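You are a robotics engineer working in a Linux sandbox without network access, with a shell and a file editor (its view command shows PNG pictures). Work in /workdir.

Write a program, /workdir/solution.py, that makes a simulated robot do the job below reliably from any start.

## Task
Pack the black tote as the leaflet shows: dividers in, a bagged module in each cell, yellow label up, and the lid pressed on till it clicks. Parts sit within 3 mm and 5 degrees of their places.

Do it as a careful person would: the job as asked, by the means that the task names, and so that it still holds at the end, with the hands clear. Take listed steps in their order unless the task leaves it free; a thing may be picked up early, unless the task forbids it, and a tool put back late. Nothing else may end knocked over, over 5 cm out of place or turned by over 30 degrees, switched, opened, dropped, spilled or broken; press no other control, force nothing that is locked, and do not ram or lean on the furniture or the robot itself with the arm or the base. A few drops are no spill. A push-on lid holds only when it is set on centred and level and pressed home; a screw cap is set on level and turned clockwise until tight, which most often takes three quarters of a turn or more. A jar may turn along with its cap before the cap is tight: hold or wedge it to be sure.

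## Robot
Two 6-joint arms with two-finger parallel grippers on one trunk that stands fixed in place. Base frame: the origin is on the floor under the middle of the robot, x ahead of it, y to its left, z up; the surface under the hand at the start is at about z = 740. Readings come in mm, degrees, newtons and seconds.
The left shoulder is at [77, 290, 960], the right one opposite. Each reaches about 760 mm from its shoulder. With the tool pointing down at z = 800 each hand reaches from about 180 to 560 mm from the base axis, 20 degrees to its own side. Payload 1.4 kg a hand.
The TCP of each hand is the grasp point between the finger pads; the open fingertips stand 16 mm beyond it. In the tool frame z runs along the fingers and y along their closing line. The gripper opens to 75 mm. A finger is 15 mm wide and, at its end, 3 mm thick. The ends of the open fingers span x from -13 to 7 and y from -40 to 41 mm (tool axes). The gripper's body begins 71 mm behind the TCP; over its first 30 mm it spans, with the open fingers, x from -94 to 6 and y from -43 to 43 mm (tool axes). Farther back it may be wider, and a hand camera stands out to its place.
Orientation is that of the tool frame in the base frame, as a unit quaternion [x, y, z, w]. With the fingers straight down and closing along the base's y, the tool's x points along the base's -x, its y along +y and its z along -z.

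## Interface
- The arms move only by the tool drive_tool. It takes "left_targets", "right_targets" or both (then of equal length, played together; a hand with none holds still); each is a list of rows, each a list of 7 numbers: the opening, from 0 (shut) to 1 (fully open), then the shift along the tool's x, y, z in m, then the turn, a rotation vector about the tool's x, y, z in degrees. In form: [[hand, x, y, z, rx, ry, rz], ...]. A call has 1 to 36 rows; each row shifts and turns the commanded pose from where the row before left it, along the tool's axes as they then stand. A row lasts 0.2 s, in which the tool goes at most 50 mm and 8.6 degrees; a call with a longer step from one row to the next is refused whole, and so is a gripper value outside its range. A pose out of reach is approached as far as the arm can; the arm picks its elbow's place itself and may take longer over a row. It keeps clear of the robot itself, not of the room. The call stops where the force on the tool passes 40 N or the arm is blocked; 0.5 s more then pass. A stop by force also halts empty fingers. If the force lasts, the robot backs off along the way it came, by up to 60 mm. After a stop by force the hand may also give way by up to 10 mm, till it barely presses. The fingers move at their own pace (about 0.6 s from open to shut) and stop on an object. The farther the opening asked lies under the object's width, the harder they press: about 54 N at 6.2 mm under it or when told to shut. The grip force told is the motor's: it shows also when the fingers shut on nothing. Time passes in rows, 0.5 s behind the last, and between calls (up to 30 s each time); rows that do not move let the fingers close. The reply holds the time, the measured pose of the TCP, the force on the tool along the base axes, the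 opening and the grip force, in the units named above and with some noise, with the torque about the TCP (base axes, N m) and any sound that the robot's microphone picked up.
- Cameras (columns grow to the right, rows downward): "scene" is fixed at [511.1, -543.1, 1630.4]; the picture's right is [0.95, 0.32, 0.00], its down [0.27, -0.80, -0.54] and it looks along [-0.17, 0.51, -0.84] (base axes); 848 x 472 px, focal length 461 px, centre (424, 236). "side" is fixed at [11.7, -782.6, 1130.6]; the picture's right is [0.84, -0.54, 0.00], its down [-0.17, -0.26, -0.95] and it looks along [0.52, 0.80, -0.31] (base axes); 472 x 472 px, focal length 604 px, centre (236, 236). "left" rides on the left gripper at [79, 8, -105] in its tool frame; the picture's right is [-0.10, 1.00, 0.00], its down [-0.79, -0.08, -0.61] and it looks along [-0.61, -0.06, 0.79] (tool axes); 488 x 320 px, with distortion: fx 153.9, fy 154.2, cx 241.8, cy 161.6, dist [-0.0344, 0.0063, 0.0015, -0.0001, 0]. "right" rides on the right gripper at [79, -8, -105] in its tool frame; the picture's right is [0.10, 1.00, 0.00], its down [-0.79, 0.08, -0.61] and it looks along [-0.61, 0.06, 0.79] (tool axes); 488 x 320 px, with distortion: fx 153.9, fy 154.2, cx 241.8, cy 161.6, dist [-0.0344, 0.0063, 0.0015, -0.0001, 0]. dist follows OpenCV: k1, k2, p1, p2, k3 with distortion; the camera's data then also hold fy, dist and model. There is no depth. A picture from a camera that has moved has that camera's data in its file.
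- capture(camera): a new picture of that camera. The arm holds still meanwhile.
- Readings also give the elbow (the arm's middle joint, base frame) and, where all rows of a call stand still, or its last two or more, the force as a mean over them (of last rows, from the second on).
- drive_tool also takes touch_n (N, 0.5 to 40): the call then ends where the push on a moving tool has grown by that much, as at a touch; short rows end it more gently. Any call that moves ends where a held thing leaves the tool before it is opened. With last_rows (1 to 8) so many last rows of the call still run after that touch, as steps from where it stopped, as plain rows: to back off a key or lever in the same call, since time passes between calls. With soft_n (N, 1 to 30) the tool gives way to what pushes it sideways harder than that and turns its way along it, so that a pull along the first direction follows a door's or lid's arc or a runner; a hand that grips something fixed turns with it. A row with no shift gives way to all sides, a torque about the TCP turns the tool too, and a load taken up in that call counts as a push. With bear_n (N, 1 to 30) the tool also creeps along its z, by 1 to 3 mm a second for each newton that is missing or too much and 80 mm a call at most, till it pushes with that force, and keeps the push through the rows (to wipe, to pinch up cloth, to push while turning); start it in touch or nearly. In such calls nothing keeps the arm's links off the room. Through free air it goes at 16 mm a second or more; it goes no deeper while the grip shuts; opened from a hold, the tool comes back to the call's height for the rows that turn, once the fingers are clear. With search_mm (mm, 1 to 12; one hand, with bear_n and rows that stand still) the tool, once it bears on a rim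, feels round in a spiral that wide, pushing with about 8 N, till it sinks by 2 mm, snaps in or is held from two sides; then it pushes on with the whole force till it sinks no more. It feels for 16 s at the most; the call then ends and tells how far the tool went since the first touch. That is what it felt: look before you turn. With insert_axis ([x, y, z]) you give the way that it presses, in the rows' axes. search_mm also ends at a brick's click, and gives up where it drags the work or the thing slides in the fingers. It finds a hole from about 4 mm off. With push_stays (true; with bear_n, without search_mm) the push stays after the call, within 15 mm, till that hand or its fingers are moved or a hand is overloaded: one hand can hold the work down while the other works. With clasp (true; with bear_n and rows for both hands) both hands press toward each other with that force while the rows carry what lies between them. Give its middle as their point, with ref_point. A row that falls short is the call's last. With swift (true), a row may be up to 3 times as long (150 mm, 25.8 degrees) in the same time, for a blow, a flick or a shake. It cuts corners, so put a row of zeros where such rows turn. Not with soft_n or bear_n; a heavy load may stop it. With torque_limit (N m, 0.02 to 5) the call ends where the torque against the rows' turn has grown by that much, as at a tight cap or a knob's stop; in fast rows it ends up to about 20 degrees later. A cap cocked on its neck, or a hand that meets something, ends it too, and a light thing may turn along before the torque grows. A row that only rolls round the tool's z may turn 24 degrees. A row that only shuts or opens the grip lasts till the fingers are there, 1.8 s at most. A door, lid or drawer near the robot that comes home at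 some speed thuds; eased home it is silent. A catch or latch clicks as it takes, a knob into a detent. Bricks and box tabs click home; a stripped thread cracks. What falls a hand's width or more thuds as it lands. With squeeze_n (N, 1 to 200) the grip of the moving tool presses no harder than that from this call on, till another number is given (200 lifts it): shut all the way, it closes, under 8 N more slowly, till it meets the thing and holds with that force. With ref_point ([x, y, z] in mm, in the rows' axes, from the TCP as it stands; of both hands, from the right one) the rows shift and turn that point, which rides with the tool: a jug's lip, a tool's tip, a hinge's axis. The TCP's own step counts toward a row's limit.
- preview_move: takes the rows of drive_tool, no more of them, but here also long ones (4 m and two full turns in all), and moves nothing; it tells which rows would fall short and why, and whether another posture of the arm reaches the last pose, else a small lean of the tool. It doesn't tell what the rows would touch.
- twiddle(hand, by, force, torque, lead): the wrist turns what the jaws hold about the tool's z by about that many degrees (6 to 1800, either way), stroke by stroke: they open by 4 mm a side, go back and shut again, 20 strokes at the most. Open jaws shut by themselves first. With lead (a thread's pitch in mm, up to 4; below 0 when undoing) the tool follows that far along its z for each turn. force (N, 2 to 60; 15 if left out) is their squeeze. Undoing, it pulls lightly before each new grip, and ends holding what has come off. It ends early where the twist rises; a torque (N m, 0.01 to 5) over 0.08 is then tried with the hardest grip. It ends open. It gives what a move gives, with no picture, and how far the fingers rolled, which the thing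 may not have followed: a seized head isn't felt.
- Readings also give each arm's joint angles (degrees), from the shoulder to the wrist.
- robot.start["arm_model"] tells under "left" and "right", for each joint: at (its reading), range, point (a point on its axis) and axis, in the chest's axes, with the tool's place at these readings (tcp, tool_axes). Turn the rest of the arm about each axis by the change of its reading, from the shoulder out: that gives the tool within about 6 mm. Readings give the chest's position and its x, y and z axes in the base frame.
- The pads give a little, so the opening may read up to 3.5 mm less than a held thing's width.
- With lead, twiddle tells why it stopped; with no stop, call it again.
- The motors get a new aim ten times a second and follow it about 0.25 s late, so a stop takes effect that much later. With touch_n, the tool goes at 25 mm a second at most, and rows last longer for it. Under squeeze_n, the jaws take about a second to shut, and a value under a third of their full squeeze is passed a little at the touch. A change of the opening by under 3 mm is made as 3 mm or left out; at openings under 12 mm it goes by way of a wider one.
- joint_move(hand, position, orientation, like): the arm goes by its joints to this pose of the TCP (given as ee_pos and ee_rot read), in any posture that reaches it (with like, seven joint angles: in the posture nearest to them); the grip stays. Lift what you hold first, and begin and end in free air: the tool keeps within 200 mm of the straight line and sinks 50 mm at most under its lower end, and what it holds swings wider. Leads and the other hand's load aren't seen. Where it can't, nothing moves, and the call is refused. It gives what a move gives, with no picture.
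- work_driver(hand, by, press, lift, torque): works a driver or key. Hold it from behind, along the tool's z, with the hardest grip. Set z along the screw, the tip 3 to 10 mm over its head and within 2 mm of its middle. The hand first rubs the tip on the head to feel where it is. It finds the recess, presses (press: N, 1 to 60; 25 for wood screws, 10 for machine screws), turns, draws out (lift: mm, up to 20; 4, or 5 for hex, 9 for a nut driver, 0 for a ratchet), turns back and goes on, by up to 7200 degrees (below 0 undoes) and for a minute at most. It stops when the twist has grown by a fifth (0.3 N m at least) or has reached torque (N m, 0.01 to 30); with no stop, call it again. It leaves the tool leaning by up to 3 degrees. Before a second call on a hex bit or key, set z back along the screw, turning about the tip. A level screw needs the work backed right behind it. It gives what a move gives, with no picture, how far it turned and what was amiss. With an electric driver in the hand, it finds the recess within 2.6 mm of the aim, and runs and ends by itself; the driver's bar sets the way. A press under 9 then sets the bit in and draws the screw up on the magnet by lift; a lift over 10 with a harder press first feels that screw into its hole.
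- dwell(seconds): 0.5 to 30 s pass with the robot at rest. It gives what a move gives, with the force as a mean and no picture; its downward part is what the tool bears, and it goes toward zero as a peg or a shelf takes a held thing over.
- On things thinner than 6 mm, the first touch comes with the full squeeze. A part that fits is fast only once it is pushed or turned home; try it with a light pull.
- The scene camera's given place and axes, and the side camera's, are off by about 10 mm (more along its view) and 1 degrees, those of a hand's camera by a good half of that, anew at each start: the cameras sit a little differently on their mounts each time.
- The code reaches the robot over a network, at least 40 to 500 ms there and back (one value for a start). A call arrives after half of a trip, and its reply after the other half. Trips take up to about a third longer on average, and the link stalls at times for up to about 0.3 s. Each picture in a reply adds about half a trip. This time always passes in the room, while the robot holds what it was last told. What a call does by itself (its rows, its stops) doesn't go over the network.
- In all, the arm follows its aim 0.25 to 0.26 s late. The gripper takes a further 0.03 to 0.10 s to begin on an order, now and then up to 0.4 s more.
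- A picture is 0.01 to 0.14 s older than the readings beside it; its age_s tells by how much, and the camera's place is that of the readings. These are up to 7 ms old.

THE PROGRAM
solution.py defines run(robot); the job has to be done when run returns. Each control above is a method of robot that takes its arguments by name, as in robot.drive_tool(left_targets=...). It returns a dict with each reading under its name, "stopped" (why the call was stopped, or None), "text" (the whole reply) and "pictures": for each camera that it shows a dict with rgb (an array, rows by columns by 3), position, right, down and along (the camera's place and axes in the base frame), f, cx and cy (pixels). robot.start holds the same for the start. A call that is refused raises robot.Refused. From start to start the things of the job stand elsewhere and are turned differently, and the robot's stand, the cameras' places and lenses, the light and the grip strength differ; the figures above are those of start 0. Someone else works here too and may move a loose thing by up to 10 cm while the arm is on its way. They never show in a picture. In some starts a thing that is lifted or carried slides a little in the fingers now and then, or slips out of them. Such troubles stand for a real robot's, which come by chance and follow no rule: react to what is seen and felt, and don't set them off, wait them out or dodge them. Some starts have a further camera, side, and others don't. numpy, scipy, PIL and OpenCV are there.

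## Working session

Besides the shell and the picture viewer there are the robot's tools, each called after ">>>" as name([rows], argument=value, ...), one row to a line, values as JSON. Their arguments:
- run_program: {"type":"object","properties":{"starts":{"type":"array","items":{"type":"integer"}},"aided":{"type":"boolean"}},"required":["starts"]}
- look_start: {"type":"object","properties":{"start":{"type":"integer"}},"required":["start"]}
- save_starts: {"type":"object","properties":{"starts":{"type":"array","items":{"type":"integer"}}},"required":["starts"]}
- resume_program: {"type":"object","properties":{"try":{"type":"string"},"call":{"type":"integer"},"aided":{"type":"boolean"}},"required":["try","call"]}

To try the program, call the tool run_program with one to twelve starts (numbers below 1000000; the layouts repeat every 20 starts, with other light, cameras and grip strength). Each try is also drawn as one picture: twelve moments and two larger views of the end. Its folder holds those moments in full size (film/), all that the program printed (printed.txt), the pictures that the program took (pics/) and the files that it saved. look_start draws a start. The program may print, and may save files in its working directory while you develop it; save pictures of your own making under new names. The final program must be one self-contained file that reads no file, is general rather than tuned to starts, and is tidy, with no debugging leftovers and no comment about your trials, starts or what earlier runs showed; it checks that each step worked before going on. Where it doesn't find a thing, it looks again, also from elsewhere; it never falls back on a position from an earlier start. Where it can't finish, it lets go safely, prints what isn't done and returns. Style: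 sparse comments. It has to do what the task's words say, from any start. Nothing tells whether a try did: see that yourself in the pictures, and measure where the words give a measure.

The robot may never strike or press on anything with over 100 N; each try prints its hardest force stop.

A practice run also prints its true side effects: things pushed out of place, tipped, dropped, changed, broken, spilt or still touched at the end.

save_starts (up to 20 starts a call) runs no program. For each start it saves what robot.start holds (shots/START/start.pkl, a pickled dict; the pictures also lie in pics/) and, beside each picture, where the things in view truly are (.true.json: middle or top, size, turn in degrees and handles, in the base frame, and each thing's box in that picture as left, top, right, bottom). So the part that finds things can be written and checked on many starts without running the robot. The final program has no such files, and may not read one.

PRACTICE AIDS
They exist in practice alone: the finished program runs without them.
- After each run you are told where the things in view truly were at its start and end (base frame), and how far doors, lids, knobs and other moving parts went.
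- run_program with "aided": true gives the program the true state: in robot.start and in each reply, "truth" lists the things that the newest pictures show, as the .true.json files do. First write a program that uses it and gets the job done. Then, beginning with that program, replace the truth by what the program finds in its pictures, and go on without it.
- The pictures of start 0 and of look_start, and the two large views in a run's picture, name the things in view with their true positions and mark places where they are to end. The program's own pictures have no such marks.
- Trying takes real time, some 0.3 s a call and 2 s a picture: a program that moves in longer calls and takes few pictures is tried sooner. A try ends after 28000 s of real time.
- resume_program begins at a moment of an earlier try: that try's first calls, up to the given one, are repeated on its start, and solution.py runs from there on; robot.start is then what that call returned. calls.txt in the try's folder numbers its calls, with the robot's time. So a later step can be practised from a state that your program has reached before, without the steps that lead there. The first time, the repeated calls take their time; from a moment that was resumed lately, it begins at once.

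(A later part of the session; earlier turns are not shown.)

```bash
cd /workdir; grep -n "does not go in" runs/024_start{9,14,37}/log.txt | cut -d: -f1,3 | cut -c6-24 | tr '\n' ' '; echo; n=$(grep -n "does not go in" runs/024_start14/log.txt | head -1 | cut -d: -f1); sed -n "$((n-45)),$((n+3))p" runs/024_start14/log.txt | cut -c1-200
```

```text
024_start9/log.txt: 024_start9/log.txt: 024_start9/log.txt: 024_start9/log.txt: 024_start9/log.txt: 024_start9/log.txt: 024_start9/log.txt: 024_start9/log.txt: 024_start9/log.txt: 024_start9/log.txt: 024_start9/log.txt: 024_start14/log.txt 024_start14/log.txt 024_start14/log.txt 024_start14/log.txt 024_start14/log.txt 024_start14/log.txt 024_start14/log.txt 024_start14/log.txt 024_start14/log.txt 024_start14/log.txt 024_start14/log.txt 024_start14/log.txt 024_start14/log.txt 024_start37/log.txt 024_start37/log.txt 024_start37/log.txt 024_start37/log.txt 024_start37/log.txt 024_start37/log.txt 024_start37/log.txt 024_start37/log.txt 024_start37/log.txt 
p54   low [0.3 0.8 52.2 0.3 -0.2 -0.1] [-0.3 0.4 0.2] 5.97
p54   low [-0.1 1.3 46.0 0.3 -0.2 0.0] [5.3 -3.2 1.6] 5.99
p54   low [-0.4 1.0 45.0 0.2 -0.2 0.1] [0.5 -0.1 2.1] 10.97
p54   low [0.5 1.1 41.6 0.1 -0.2 0.1] [1.1 0.1 1.5] 12.55
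p54   low [-0.0 0.2 35.9 0.1 -0.3 0.0] [-1.2 -0.6 1.4] 9.21
p56 held (74,78) (177,202) off [0.1 0.3 36.4 0.1 -0.5 0.0]
p56   low [-0.0 -0.3 27.6 -0.0 -0.4 0.1] [0.3 0.2 0.3] 6.16
p56   low [-1.0 0.1 21.0 -0.3 0.0 0.0] [3.1 -1.0 -0.3] 5.41
p56   low [0.3 -0.2 12.8 -0.1 -0.0 -0.0] [6.6 -3.3 -0.7] 2.71
p56   low [-0.2 -1.1 6.0 -0.2 0.2 -0.0] [-5.0 2.3 0.3] 2.28
p56   low [-0.1 -0.6 3.1 -0.2 0.2 -0.0] [-4.9 2.5 -0.5] 4.29
p56   low [1.0 0.0 0.5 0.0 -0.1 -0.1] [-5.6 2.4 1.9] 3.79
p56 release 748.00 [1.0 0.0 0.5 0.0 -0.1 -0.1] [-5.6 2.4 1.9] 8.29
p56 opened 11.00 [0.5 -0.2 0.6 -0.2 -0.0 -0.1]
p58 PLACED long divider (94,96) [0.0 0.3 0.4 -0.3 0.3 -0.1]
p58 SNAP 279 493.80
p58 plan module 5.47 (right,[0.0 0.0 60.3],[-61.6 0.0 169.1])
p59 at part (78,78) [447.8 -410.2 745.0]
p60 at part (98,98) [447.8 -410.3 745.0]
p60 gripped 20.30 33.40 [-0.3 1.1 0.3] [-0.4 -0.7 -1.8 -0.0 -0.1 0.1]
p62 held (126,130) (191,196) off [-2.9 -2.7 82.8 -0.5 0.4 -0.3]
p62   low [-1.8 -0.7 75.2 0.0 0.2 -0.4] [2.4 0.1 -0.3] 0.80
p62   low [-1.7 -1.3 70.1 -0.2 0.2 -0.3] [0.5 -1.2 0.0] 2.14
p62   low [-1.6 -0.7 68.2 -0.0 0.2 -0.3] [0.1 1.1 -0.5] 2.18
p62   cen [1.6 0.7 0.0 0.0 -0.2 0.3]
p62   cen [0.6 1.0 0.0 0.1 -0.2 0.1]
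p64 held (120,122) (175,178) off [-1.3 -1.5 68.0 -0.1 0.1 -0.2]
p64   cen [1.3 1.5 0.0 0.1 -0.1 0.2]
p64   cen [1.3 1.5 0.0 0.1 -0.1 0.2]
p64   cen [1.2 -0.7 0.0 -0.2 -0.1 0.2]
p66 held (123,124) (176,179) off [-1.2 0.6 64.1 0.2 0.1 -0.2]
p66   cen [1.2 -0.6 0.0 -0.2 -0.1 0.2]
p66   low [-0.6 -1.7 62.7 -0.5 -0.1 -0.2] [7.2 0.3 -0.1] 3.14
p66   low [-0.5 -1.6 56.9 -0.3 -0.1 -0.1] [-0.3 0.1 0.4] 3.23
p66   low [0.2 0.5 49.3 -0.1 0.0 -0.0] [-6.6 -0.9 0.4] 1.12
p66   low [1.9 1.6 41.5 0.6 -0.2 0.2] [-4.1 0.5 0.4] -0.53
p66   low [1.6 2.0 38.5 0.5 -0.2 0.2] [1.3 0.9 -0.4] -1.91
p68 held (98,100) (154,157) off [1.4 1.5 37.9 0.5 -0.3 0.1]
p68   low [0.9 1.1 34.0 0.3 -0.3 0.1] [-0.8 0.7 0.6] 0.52
p68   low [1.2 0.3 29.4 -0.1 -0.4 -0.0] [-8.2 -0.7 0.3] 1.20
p68   low [1.5 -0.5 25.8 -0.2 -0.4 0.1] [-6.7 -0.4 0.6] 3.66
p68   low [1.1 -0.3 25.3 -0.1 -0.2 0.1] [-3.4 0.1 0.9] 7.52
p68   low [1.0 -0.4 25.0 -0.1 -0.3 -0.2] [-2.1 -1.2 2.2] 10.10
p68   low [1.1 -0.6 25.0 -0.2 -0.3 -0.0] [1.9 -0.1 4.9] 12.98
p68   low [1.0 -0.4 24.6 -0.3 -0.2 -0.0] [-4.0 -0.6 3.5] 16.02
p68 SETBACK the module does not go in
p68 plan module 0.46 (right,[0.7 -0.0 59.4],[61.8 0.0 -169.0])
p70 held (134,135) (184,191) off [-0.1 1.6 84.8 0.8 0.4 -0.0]
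p70   low [0.0 0.1 74.4 0.1 0.2 -0.1] [1.6 -0.2 0.0] 0.21
```

```bash
cd /workdir && for s in 9 37; do n=$(grep -n "does not go in" runs/024_start$s/log.txt | head -1 | cut -d: -f1); sed -n "$((n-20)),$((n+1))p" runs/024_start$s/log.txt | cut -c1-200; echo; done
```

```text
p67   cen [0.3 -0.3 -0.0 -0.3 0.0 0.1]
p69 held (119,121) (176,183) off [-0.5 0.6 72.8 -1.5 -0.2 -0.0]
p69   cen [0.5 -0.6 -0.0 -0.2 0.2 0.0]
p69   low [-0.1 -0.9 71.1 -2.2 -0.2 -0.1] [3.4 0.3 0.2] -0.72
p69   low [0.2 -1.1 69.9 -2.0 -0.2 0.0] [-4.5 -2.5 0.0] 3.49
p69   low [-0.0 -0.8 63.3 -1.9 0.0 -0.0] [-6.6 -2.3 0.3] 3.26
p69   low [0.2 -1.0 57.9 -1.5 0.1 -0.0] [-1.7 -0.3 -1.1] 3.60
p69   low [-0.6 0.2 47.0 -0.5 0.5 -0.1] [-3.2 -1.0 0.3] -0.39
p69   low [0.6 -1.4 45.5 -1.0 0.2 0.1] [-0.8 0.4 0.0] 3.80
p69   low [0.3 -0.1 37.8 -0.4 0.2 0.1] [4.6 1.5 -0.7] 1.61
p71 held (98,103) (179,181) off [0.2 1.0 37.5 -0.5 0.2 0.0]
p71   low [0.5 -0.1 33.7 -0.7 0.1 0.0] [-0.9 -1.4 0.9] 3.21
p71   low [0.3 0.8 23.7 -0.4 0.3 -0.0] [-8.4 -1.2 0.1] -0.59
p71   low [1.3 0.7 20.0 -0.0 0.1 0.1] [-1.3 -0.8 -0.4] 1.41
p71   low [1.4 -0.9 16.0 -0.3 -0.0 0.1] [-3.2 -0.7 0.6] 3.24
p71   low [2.2 -1.5 16.3 -0.9 -0.4 0.1] [0.3 1.5 2.2] 6.78
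p71   low [2.6 -2.0 15.8 -0.8 -0.5 0.2] [-2.8 0.2 2.3] 9.63
p71   low [2.3 -1.3 15.9 -0.8 -0.5 0.2] [-1.3 0.5 3.0] 11.70
p71   low [2.7 -1.6 15.9 -0.3 -0.5 0.2] [-4.9 0.1 3.9] 13.88
p71   low [2.4 -1.9 16.5 -0.6 -0.6 0.2] [3.3 2.6 2.5] 16.38
p71 SETBACK the module does not go in
p71 plan module 5.88 (right,[-24.0 -0.1 59.4],[-60.2 -0.1 169.6])

p113 gripped 20.30 34.60 [0.7 1.0 0.9] [-0.5 -0.2 -0.3 0.1 -0.3 -0.2]
p115 held (102,104) (224,255) off [-4.0 0.3 74.8 -9.1 0.8 -0.2]
p115   low [-1.9 -0.7 74.0 -9.5 0.4 -0.2] [-2.3 0.5 0.1] 0.67
p115   low [0.1 -1.9 67.2 -9.2 0.0 -0.1] [1.7 -0.1 -0.1] 0.04
p115   cen [-0.2 1.9 0.3 0.5 -0.0 0.1]
p115   cen [-0.1 0.8 0.1 0.1 -0.1 0.0]
p117 held (98,100) (236,258) off [-0.8 -0.8 65.5 -8.8 0.1 0.0]
p117   cen [0.8 0.8 0.1 0.3 -0.1 -0.0]
p117   low [-0.6 1.1 60.5 -8.2 -0.1 -0.0] [-0.5 -0.4 0.2] -0.59
p117   low [-0.6 1.0 54.2 -8.1 -0.0 -0.1] [-6.8 -0.8 0.2] -0.81
p117   low [0.3 0.1 51.4 -7.9 -0.3 -0.0] [2.1 0.3 0.2] 2.18
p117   low [0.1 1.8 40.2 -7.4 -0.2 -0.1] [1.0 -0.1 -0.2] -3.48
p119 held (77,81) (233,269) off [0.6 1.8 40.0 -7.3 -0.2 0.1]
p119   low [-0.1 -0.4 39.3 -7.3 -0.0 0.2] [-7.6 0.7 1.1] 2.05
p119   low [-0.4 -0.1 33.6 -7.0 -0.1 0.2] [-5.2 0.5 0.8] 2.09
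p119   low [0.5 -0.2 26.5 -7.0 -0.1 0.2] [2.4 -0.3 0.1] 0.86
p119   low [1.0 0.0 24.9 -7.0 -0.2 0.1] [-2.2 -0.5 0.0] 5.01
p119   low [2.3 -0.0 23.9 -6.9 -0.3 0.1] [-4.1 -1.1 1.7] 9.83
p119   low [4.8 0.4 22.6 -6.8 -1.4 0.3] [-5.5 -2.1 3.7] 14.64
p119   low [5.1 -0.2 21.9 -7.1 -1.8 0.2] [-1.0 -1.9 4.6] 18.84
p119 SETBACK the module does not go in
p119 plan module 33.75 (right,[0.6 -0.0 60.2],[-61.6 0.0 169.1])
```

```bash
cd /workdir && ls && wc -l src/*
```

```text
build.sh
dev
final.sh
pics
runs
shots
solution.py
src
start0
tmp
   82 src/a_head.py
   46 src/b_kinematics.py
   74 src/c_shapes.py
   53 src/c_things.py
  305 src/d_vision.py
  145 src/e_belief.py
  193 src/f_arm.py
  227 src/g_scene.py
  166 src/h_planning.py
  473 src/i_job.py
 1764 total
```

```bash
cd /workdir && cat src/i_job.py
```

```text
# ---------------------------------------------------------------- the job

class Setback(Exception):
    """A step went wrong in a way that another try may mend."""


class Trouble(Exception):
    """Something that another try does not mend."""


class Packer:
    CLEAR = RIM + 18  # a part's underside over the tote

    def __init__(self, robot):
        self.scene = Scene(robot)
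        self.robot = robot  # dev
        self.arms, self.watcher, self.views = self.scene.arms, None, []
        self.setbacks, self.failed = 0, []

    # moving

    def mind_grips(self):
        for part in [arm.held for arm in self.arms if arm.held and not arm.holds(arm.width)]:
            self.scene.lose(part)
            raise Setback(f'the {part.name} slipped out')

    def move(self, arm, *goals, **options):
        stop = arm.go(*goals, **options)
        self.mind_grips()
        return stop

    def travel(self, arm, goal, **options):
        """Goes to a pose by way of a height that clears all that is on the table."""
        for margin in 0.5, 5:
            over = [shift(z=max(0, self.scene.top + 20 - arm.lowest(T))) @ T for T in (arm.T, goal)]
            if not self.move(arm, *over, goal, margin=margin, **options):
                return
        raise Setback(f'the {arm.hand} arm was stopped on its way')

    def park(self, arm):
        goal = shift(220, 400 * arm.side, 980) @ DOWN
        if arm is self.watcher:
            self.watcher = None
        if np.linalg.norm(arm.T[:3, 3] - goal[:3, 3]) > 40:
            self.travel(arm, goal)

    # looking

    def look(self, *arms):
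        arms[0].rest()
        self.mind_grips()
        self.views = [arm.picture() for arm in arms if arm]
        found = self.scene.read(self.views)
        trace(self, found)  # dev
        return found

    def viewpoints(self, spot, height=360):
        """Hands and poses from which a camera looks down on a spot, the best first."""
        options = []
        for arm, swing in itertools.product(self.arms, (0, 35, -35)):
            heading = np.degrees(np.arctan2(spot[1] - 300 * arm.side, spot[0] - 60)) + swing
            for pitch in range(-8, 40, 4):
                eye = shift(*spot[:2], TABLE + height) @ turn(z=heading) @ shift(x=(30 - height) * np.tan(np.radians(pitch + 17)))
                goal = eye @ turn(y=-pitch) @ DOWN @ shift(*-arm.mount[:3, 3])
                if arm.margin(goal) > 12 and not arm.held:
                    options.append((pitch + abs(swing) - 0.05 * spot[1] * arm.side, arm, goal))
                    break
        return [option[1:] for option in sorted(options, key=cheapest)]

    def visit(self, arm, goal):
        self.park(arm.other)
        self.travel(arm, shift(z=max(0, 930 - arm.T[2, 3])) @ arm.T)
        arm.opening, self.watcher = 0.2, None
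        self.travel(arm, goal)
        return self.look(arm)

    def find(self, base, spot):
        """Searches for a thing that stands on the table: about this spot first, then all over."""
        self.scene.forget(base)
        for k, start in enumerate([spot, spot, (430, 0), (430, 260), (430, -260), (260, 0), (300, 330), (300, -330)]):
            for _ in range(2):
                options = [] if start is None else self.viewpoints(start)
                if options:
                    self.visit(*options[k % 2 % len(options)])
                    start = self.scene.search(self.views[0], base)
                if base in self.scene.known:
                    return
        raise Trouble(f'the {base.name} is not to be seen')

    def locate(self, part):
        """Searches for a part that has fallen or been moved: about where it was, then all over."""
        scene = self.scene
        for spot, height in (part.last_seen, 260), (part.last_seen, 360), ((430, 0), 360), ((430, 280), 360), ((430, -280), 360):
            views = []
            for offset in (0, -100), (-20, 0), (70, 0), (0, 100):
                for arm, goal in self.viewpoints(np.add(spot, offset), height)[:1]:
                    self.visit(arm, goal)
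                    views.append(self.views[0].kept())
            if len(views) > 1 and scene.retrieve(views, part, spot, height - 120):
                break
        else:
            return
        for (parts, seat), flip in itertools.product(self.steps(), FLIPS):
            off = twist(inv(scene.tote.T @ seat @ flip) @ part.T)
            if part in parts and part is not scene.lid and np.abs(off).max() < 6 and off[2] < 3.5 and not self.taken(seat):
                scene.lodge(part, scene.tote, inv(scene.tote.T) @ part.T, part.play)

    def survey(self):
        scene = self.scene
        if scene.known: return  # dev
        for arm in self.arms:
            views = []
            for x, y, yaw in (260, 200, 0), (230, 300, 35), (300, 230, -25), (220, 330, 10):
                arm.go(shift(x, y * arm.side, 950) @ turn(z=yaw * arm.side) @ turn(y=15) @ DOWN)
                arm.rest()
                views.append(arm.picture())
                if len(views) > 1 and arm.find_fingers(views):
                    break
            else:
                raise Trouble(f'the {arm.hand} camera does not show its fingers')
        self.find(scene.nest, (480, -20))
        x, y = scene.nest.T[:2, 3]
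        for base, spot in (scene.lid, (x - 180, y - 10)), (scene.bag_holder, (x - 50, y - 280)), (scene.card_holder, (x - 30, y + 270)):
            self.find(base, spot)

    def recover(self):
        """Finds again what has been lost from sight."""
        scene = self.scene
        for thing in scene.all:
            if thing not in scene.known:
                if getattr(thing, 'last_seen', None) is not None:
                    self.locate(thing)
                elif thing.parent is None:
                    self.find(thing, thing.T[:2, 3])

    def watch(self, arm, spot, busy, bearings=(25, 15, 35, 45)):
        """Stands a hand where its camera sees a spot from the side, clear of the other hand's poses."""
        other, options = np.vstack([apply(T, CORE) for T in busy]), []
        for distance, bearing, pitch in itertools.product(range(250, 391, 20), bearings, (15, 5, 28, -5)):
            eye = shift(*spot[:2], 960) @ turn(z=-bearing * arm.side) @ shift(x=-distance)
            goal = eye @ turn(z=45 * arm.side) @ turn(y=-pitch) @ DOWN @ shift(*-arm.mount[:3, 3])
            berth = np.linalg.norm(apply(goal, CORE)[:, None] - other, axis=2).min()
            options.append((-min(arm.margin(goal), 6) - 0.3 * min(berth, 150 + 15 * (self.setbacks % 4)), goal))
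        arm.opening = 0.2
        self.travel(arm, min(options, key=cheapest)[1])
        self.watcher = arm

    # fetching

    def sight(self, arm, part):
        """Makes sure that a part is where it is thought to be and, after a mishap, that its neighbours are."""
        scene, found = self.scene, self.look(arm)
        log('at part', tuple(found[part]), part.T[:3, 3])  # dev
        if share(found[part]) < 0.4:
            base = part.parent or part
            if base in scene.colours and share(found[base]) < 0.4 and self.setbacks % 2 == 0:
                scene.forget(base)
            else:
                scene.lose(part)
            raise Setback(f'the {part.name} is not where it was')
        for other in scene.known if self.setbacks % 2 else ():
            if other.solids[0].colour == part.colour and other.parent is not scene.tote and found[other][1] > 50 and share(found[other]) < 0.3:
                scene.lose(other)
                raise Setback(f'a {other.name} has been knocked')

    def seize(self, arm, part, grip, goal):
        """Shuts the fingers on a part. Draws them back if they have not met it."""
        opening, edgewise = 75 * arm.opening, part.thickness < 8 < grip.width
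        if arm.settle(goal @ shift(z=3 * edgewise), 1.3) < 8:
            arm.grip(0, squeeze_n=15 if edgewise else part.squeeze)
            log('gripped', arm.gap, arm.reply[arm.hand + '_finger_force'], arm.force, twist(inv(arm.T) @ part.T @ grip.pose))  # dev
            if arm.holds(grip.width):
                return True
            arm.grip(opening)
        arm.go(arm.T @ shift(z=-40), step=20)
        return False

    def pick(self, arm, part, grip, spare, meanwhile):
        def over(back):
            return leaned(arm, shift(*back * outward) @ part.T, grip.pose, grip.pose[2, 3])[0]

        lodged = part.parent is not None
        outward = part.T[:3, 2] if lodged else -(part.T @ grip.pose)[:3, 2]
        arm.opening = min(grip.width + spare, 75) / 75
        self.failed.append((arm, over(0)))
        self.travel(arm, over(50))
        meanwhile()
        self.sight(arm, part)
        arm.go(over(part.depth + 8), step=15)
        self.sight(arm, part)
        arm.settle(over(part.depth + 8), spare / 5)
        arm.go(over(0), step=8)
        if not self.seize(arm, part, grip, over(0)):
            self.scene.lose(part)
            raise Setback(f'the fingers missed the {part.name}')
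        self.failed.pop()
        self.scene.take(part, arm, grip.pose, grip.width)
        if not lodged and part.thickness < 8 and part.T[2, 2] > 0.95:  # aslant, it would jam between the holder's posts
            self.move(arm, self.aim(arm, squared(part.T)), step=10, rest=1)
        out = part.T @ shift(z=20) if lodged else shift(z=20) @ part.T
        self.move(arm, *[self.aim(arm, place) for place in (out, shift(z=max(0, self.CLEAR - out[2, 3])) @ out)], step=20)

    def hand_over(self, giver, grip):
        part, taker = giver.held, giver.other
        self.park(taker)
        self.travel(giver, meeting(giver, giver.grip_now, grip) @ inv(part.place))
        taker.opening = grip.opening / 75
        aside = max((shift(y=y, z=-80) for y in (120, -120)), key=lambda offset: taker.margin(part.T @ grip.pose @ offset))
        for offsets, step in ([aside], 40), ([shift(z=-80), shift(z=-35)], 20), ([np.eye(4)], 8):
            stop = taker.go(*[part.T @ grip.pose @ offset for offset in offsets], step=step)
            found = self.look(giver, taker)
            log('meet', stop, tuple(found[part]), twist(inv(taker.T) @ part.T @ grip.pose))  # dev
            if stop or share(found[part]) < 0.3:
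                taker.go(part.T @ grip.pose @ shift(z=-90), step=20)
                raise Setback('the hands did not meet')
        if not self.seize(taker, part, grip, part.T @ grip.pose):
            raise Setback(f'the {taker.hand} hand missed the {part.name}')
        opening = giver.grip_now.opening
        self.scene.take(part, taker, grip.pose, grip.width)
        giver.grip(opening)
        giver.go(giver.T @ shift(z=-70), step=20)
        self.park(giver)

    def aim(self, arm, place, pivot=0):
        return leaned(arm, place, inv(arm.held.place), pivot)[0]

    def plan(self, parts, seat):
        """A route for one of these parts, and how far to open for it. Fallen ones come first; at last a finger may edge its way in."""
        at_hand = [part for part in parts if part in self.scene.known]
        fallen = [part for part in at_hand if part.parent is None]
        for some, spare, least in (fallen, 21, 2), (at_hand, 21, 2), (at_hand, 8, 1), (at_hand, 8, -6):
            route = some and Planner(self.scene, some, seat, self.watcher, self.failed, spare, least).route()
            if route:
                return route, spare
        raise Trouble(f'the {parts[0].name} is {"out of reach" if at_hand else "lost"}')

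    def fetch(self, parts, seat):
        """Brings one of these parts over a seat, in view of the other hand. Gives the arm, and the seat turned to suit."""
        scene, watching = self.scene, False
        for _ in range(5):
            parts = [arm.held for arm in self.arms if arm.held] or parts
            route, spare = self.plan(parts, seat)
            _, part, ((arm, grip), *later), k = route
            log('plan', part.name, route[0], *[(a.hand, g.pose[:3, 3], twist(g.pose @ DOWN)[3:]) for a, g in route[2]])  # dev
            goal = scene.tote.T @ seat @ FLIPS[k]
            busy = [leaned(arm, raised(goal, z), grip.pose)[0] for z in (self.CLEAR, RIB_TOP, goal[2, 3])]
            if not arm.held:
                watching = not later and (part.T - goal)[1, 3] * arm.side > 150
                if not watching or self.watcher is not arm.other:
                    self.park(arm.other)
                if self.watcher is arm:
                    self.park(arm)
                self.pick(arm, part, grip, spare, lambda: watching and self.watch(arm.other, goal[:3, 3], busy))
            elif later:
                self.hand_over(arm, later[0][1])
                watching = False
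            if arm.held and not later:
                if not watching:
                    self.park(arm.other)
                self.travel(arm, self.aim(arm, raised(goal, self.CLEAR)), step=30)
                if not watching:
                    self.watch(arm.other, goal[:3, 3], busy)
                return arm, seat @ FLIPS[k]
        raise Setback(f'the {parts[0].name} does not get into a hand that can place it')

    # placing

    def check(self, arm, seat):
        """Makes sure that the held part and the tote are both seen."""
        scene, part = self.scene, arm.held
        for _ in range(2):
            found = self.look(arm, self.watcher)
            log('held', tuple(found[part]), tuple(found[scene.tote]), 'off', twist(inv(scene.tote.T @ seat) @ part.T))  # dev
            tote_seen = share(found[scene.tote]) > 0.5 or part is scene.lid
            if tote_seen and share(found[part]) > 0.4:
                return
            self.move(arm, shift(z=6) @ arm.T)
        if not tote_seen:
            scene.forget(scene.nest)
        raise Setback(f'the {part.name} and the tote are not seen together')

    def steer(self, arm, seat, z):
        """The tool's pose with the held part above its seat. A leaning module points at it, as far as its cell lets it."""
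        sunk = max(0, CARD_TOP - z)
        pointing = np.maximum(sunk - 3.6 / np.sin(np.radians(np.abs(LEANS) + 0.01)), -min(sunk, 10))
        return self.aim(arm, raised(self.scene.tote.T @ seat, z), pointing if arm.held in self.scene.modules else sunk / 2)

    def miss(self, arm, seat, z):
        part = arm.held
        miss = twist(inv(part.T) @ self.steer(arm, seat, z) @ part.place)
        log('  cen', miss)  # dev
        return np.linalg.norm(miss * [1, 1, 0.5, 0.3, 0.3, part.length / 115])

    def line_up(self, arm, seat, within, heights):
        """Brings the held part straight above its seat, between two heights, till a look bears that out."""
        def height():
            return np.clip(arm.held.T[2, 3], *heights)

        for looks in range(5):
            for _ in range(5):
                if self.miss(arm, seat, height()) < within:
                    break
                self.move(arm, self.steer(arm, seat, height() - arm.behind), rest=2, gain=(0.6, 0.6, 0))
            self.check(arm, seat)
            if self.miss(arm, seat, height()) < within + 0.15 * (1 + looks):
                break

    def lower(self, arm, seat, z, stride=6):
        """Lowers the held part step by step, steering it. Tells whether it got there."""
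        part = arm.held
        for _ in range(50):
            if part.T[2, 3] < z + 1.5:
                return True
            aim = part.T[2, 3] - arm.behind - np.clip(part.T[2, 3] - z, 2, stride)
            stop = self.move(arm, self.steer(arm, seat, aim), step=stride / 2 + 1, gain=(0.35, 0.35, 0))
            log('  low', twist(inv(self.scene.tote.T @ seat) @ part.T), arm.force, arm.behind)  # dev
            if stop or arm.behind > 16:
                break
        self.move(arm, arm.T, gain=(0, 0, 0))
        return False

    def sink(self, arm, seat, z):
        """Lowers the held part into the tote, or else takes it out again."""
        if not self.lower(arm, seat, z):
            self.move(arm, self.aim(arm, raised(arm.held.T, RIM + 8)), step=20)
            raise Setback(f'the {arm.held.name} does not go in')

    def insert(self, parts, seat):
        scene = self.scene
        arm, seat = self.fetch(parts, seat)
        part = arm.held
        gap = 24 if part in scene.modules else 11
        self.check(arm, seat)
        self.lower(arm, seat, RIM + 4, 8)
        self.line_up(arm, seat, 0.8 if part.thickness < 8 else 1.5, (RIM, RIM + 12))
        self.sink(arm, seat, CARD_TOP - 12)
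        self.check(arm, seat)
        end = 3 + next(z for z in np.arange(FLOOR - 2, RIM + 60) if room(scene, self.steer(arm, seat, z), gap + 3) > 0.5)
        if part in scene.modules:
            self.sink(arm, seat, end)
            self.line_up(arm, seat, 0.65, (end - 1, end + 1.5))
        else:
            self.lower(arm, seat, end)
        log('release', end, twist(inv(scene.tote.T @ seat) @ part.T), arm.force, room(scene, arm.T, gap))  # dev
        arm.grip(gap)
        log('opened', arm.gap, twist(inv(scene.tote.T @ seat) @ part.T))  # dev
        if arm.gap < gap - 1.2:
            arm.grip(gap - 3.1)
        grasp, held = inv(part.place), part.T
        scene.lodge(part, scene.tote, seat, part.play)
        arm.go(leaned(arm, shift(z=25) @ held, grasp, part.height)[0], step=12)
        arm.opening = 0.6 if room(scene, arm.T, 45) > 3 else arm.opening
        arm.go(leaned(arm, raised(held, max(RIM - 15, held[2, 3] + 28)), grasp, part.height)[0], step=20)
        self.look(arm, self.watcher)
        found = scene.landed(self.views, part)
        trace(self, found, True)  # dev
        off = twist(inv(seat) @ part.place)
        log('PLACED', part.name, tuple(found[part]), off)  # dev
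        if share(found[part]) < 0.25 or off[2] > 3.5:
            scene.lose(part)
            raise Setback(f'the {part.name} is not seen in its seat')

    def close(self, seat):
        scene, lid = self.scene, self.scene.lid
        arm, seat = self.fetch([lid], seat)
        arm.clicked = False
        for _ in range(3):
            self.check(arm, seat)
            self.lower(arm, seat, RIM + 5, 6)
            for bearings in (80, 70, 90), (25, 15, 35, 45):
                self.watch(arm.other, lid.centre, [arm.T], bearings)
                self.line_up(arm, seat, 0.6, (RIM + 3, RIM + 10))
            self.lower(arm, seat, RIM - 12, 4)
            self.check(arm, seat)
            if lid.T[2, 3] < RIM - 3:
                break
            self.move(arm, self.aim(arm, raised(lid.T, RIM + 10)), step=10)
        else:
            raise Setback('the lid does not go over the rim')
        rest = arm.T
        for depth in range(12, 160, 6):
            stop = arm.go(shift(z=-depth) @ rest, step=6, gain=(0, 0, 0))
            log('press', stop, twist(inv(scene.tote.T @ seat) @ lid.T), arm.force)  # dev
            if stop or arm.force[2] > 37 or arm.clicked:
                break
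        arm.go(shift(z=-3) @ rest, step=10)
        if not arm.clicked:
            raise Setback('the lid did not click')
        arm.grip(30)
        scene.lodge(lid, scene.tote, seat, lid.play)
        arm.go(shift(z=45) @ rest, step=20)
        found = self.look(arm, self.watcher)
        log('LID', arm.clicked, tuple(found[lid]), twist(inv(seat) @ lid.place))  # dev
        if share(found[lid]) < 0.3:
            scene.lose(lid)
            raise Trouble('the lid clicked, but is not seen on the tote')

    # the whole

    def taken(self, seat):
        return any(np.linalg.norm((part.place - seat)[:3, 3]) < 10 and abs(part.place[:3, 0] @ seat[:3, 0]) > 0.9
                   for part in self.scene.contents(self.scene.tote))

    def steps(self):
        scene, floor = self.scene, shift(z=FLOOR - TABLE)
        yield [scene.short], floor @ turn(z=90)
        for y in -31, 0, 31:
            yield scene.longs, floor @ shift(y=y)
        for x, y in itertools.product((43.8, -43.8), (-46, -15.5, 15.5, 46)):
            yield scene.modules, floor @ shift(x, y)
        yield [scene.lid], shift(z=62)

    def pack(self):
        scene = self.scene
        self.survey()
        for parts, seat in self.steps():
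            self.setbacks, self.failed = 0, []
            while not self.taken(seat):
                try:
                    self.recover()
                    if parts[0] is scene.lid:
                        self.close(seat)
                    elif not self.taken(seat):
                        self.insert([part for part in parts if part.parent is not scene.tote], seat)
                    snapshot(self)  # dev
                except Setback as setback:
                    log('SETBACK', setback)  # dev
                    self.setbacks += 1
                    if self.setbacks == 12:
                        raise Trouble(setback) from None
                    print(f'{setback}; trying again')

    def let_go(self, arm):
        """Sets what a hand holds down on the freest patch of the table."""
        others = np.array([thing.T[:2, 3] for thing in self.scene.known if thing is not arm.held])
        low = shift(*-arm.held.centre[:2], TABLE + 3 - arm.lowest(arm.T)) @ arm.T

        def freedom(spot):
            return min(np.linalg.norm(others - spot[:2], axis=1).min(), 220) + 10 * min(arm.margin(shift(*spot) @ low), 3)

        self.park(arm.other)
        self.travel(arm, shift(*max(corners(range(240, 481, 40), range(-440, 441, 40), (0,)), key=freedom)) @ low, step=20)
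        arm.grip(min(arm.width + 25, 75))
        self.scene.lose(arm.held)
        arm.go(arm.T @ shift(z=-40), step=20)

    def leave(self):
        """Empties the hands and takes them clear of the tote."""
        for arm in sorted(self.arms, key=lambda arm: not arm.held):
            with contextlib.suppress(Setback):
                if arm.held:
                    self.let_go(arm)
            with contextlib.suppress(Setback):
                self.park(arm)

    def report(self):
        missing = collections.Counter(parts[0].name for parts, seat in self.steps() if not self.taken(seat))
        if missing:
            print('Not in place:', ', '.join(f'{count} x {name}' for name, count in missing.items()))
        else:
            print('The tote is packed and its lid has clicked.')


def run(robot):
    packer = Packer(robot)
    try:
        packer.pack()
    except Exception as trouble:
        print(f'Cannot go on: {trouble}')
    packer.report()
    packer.leave()
```

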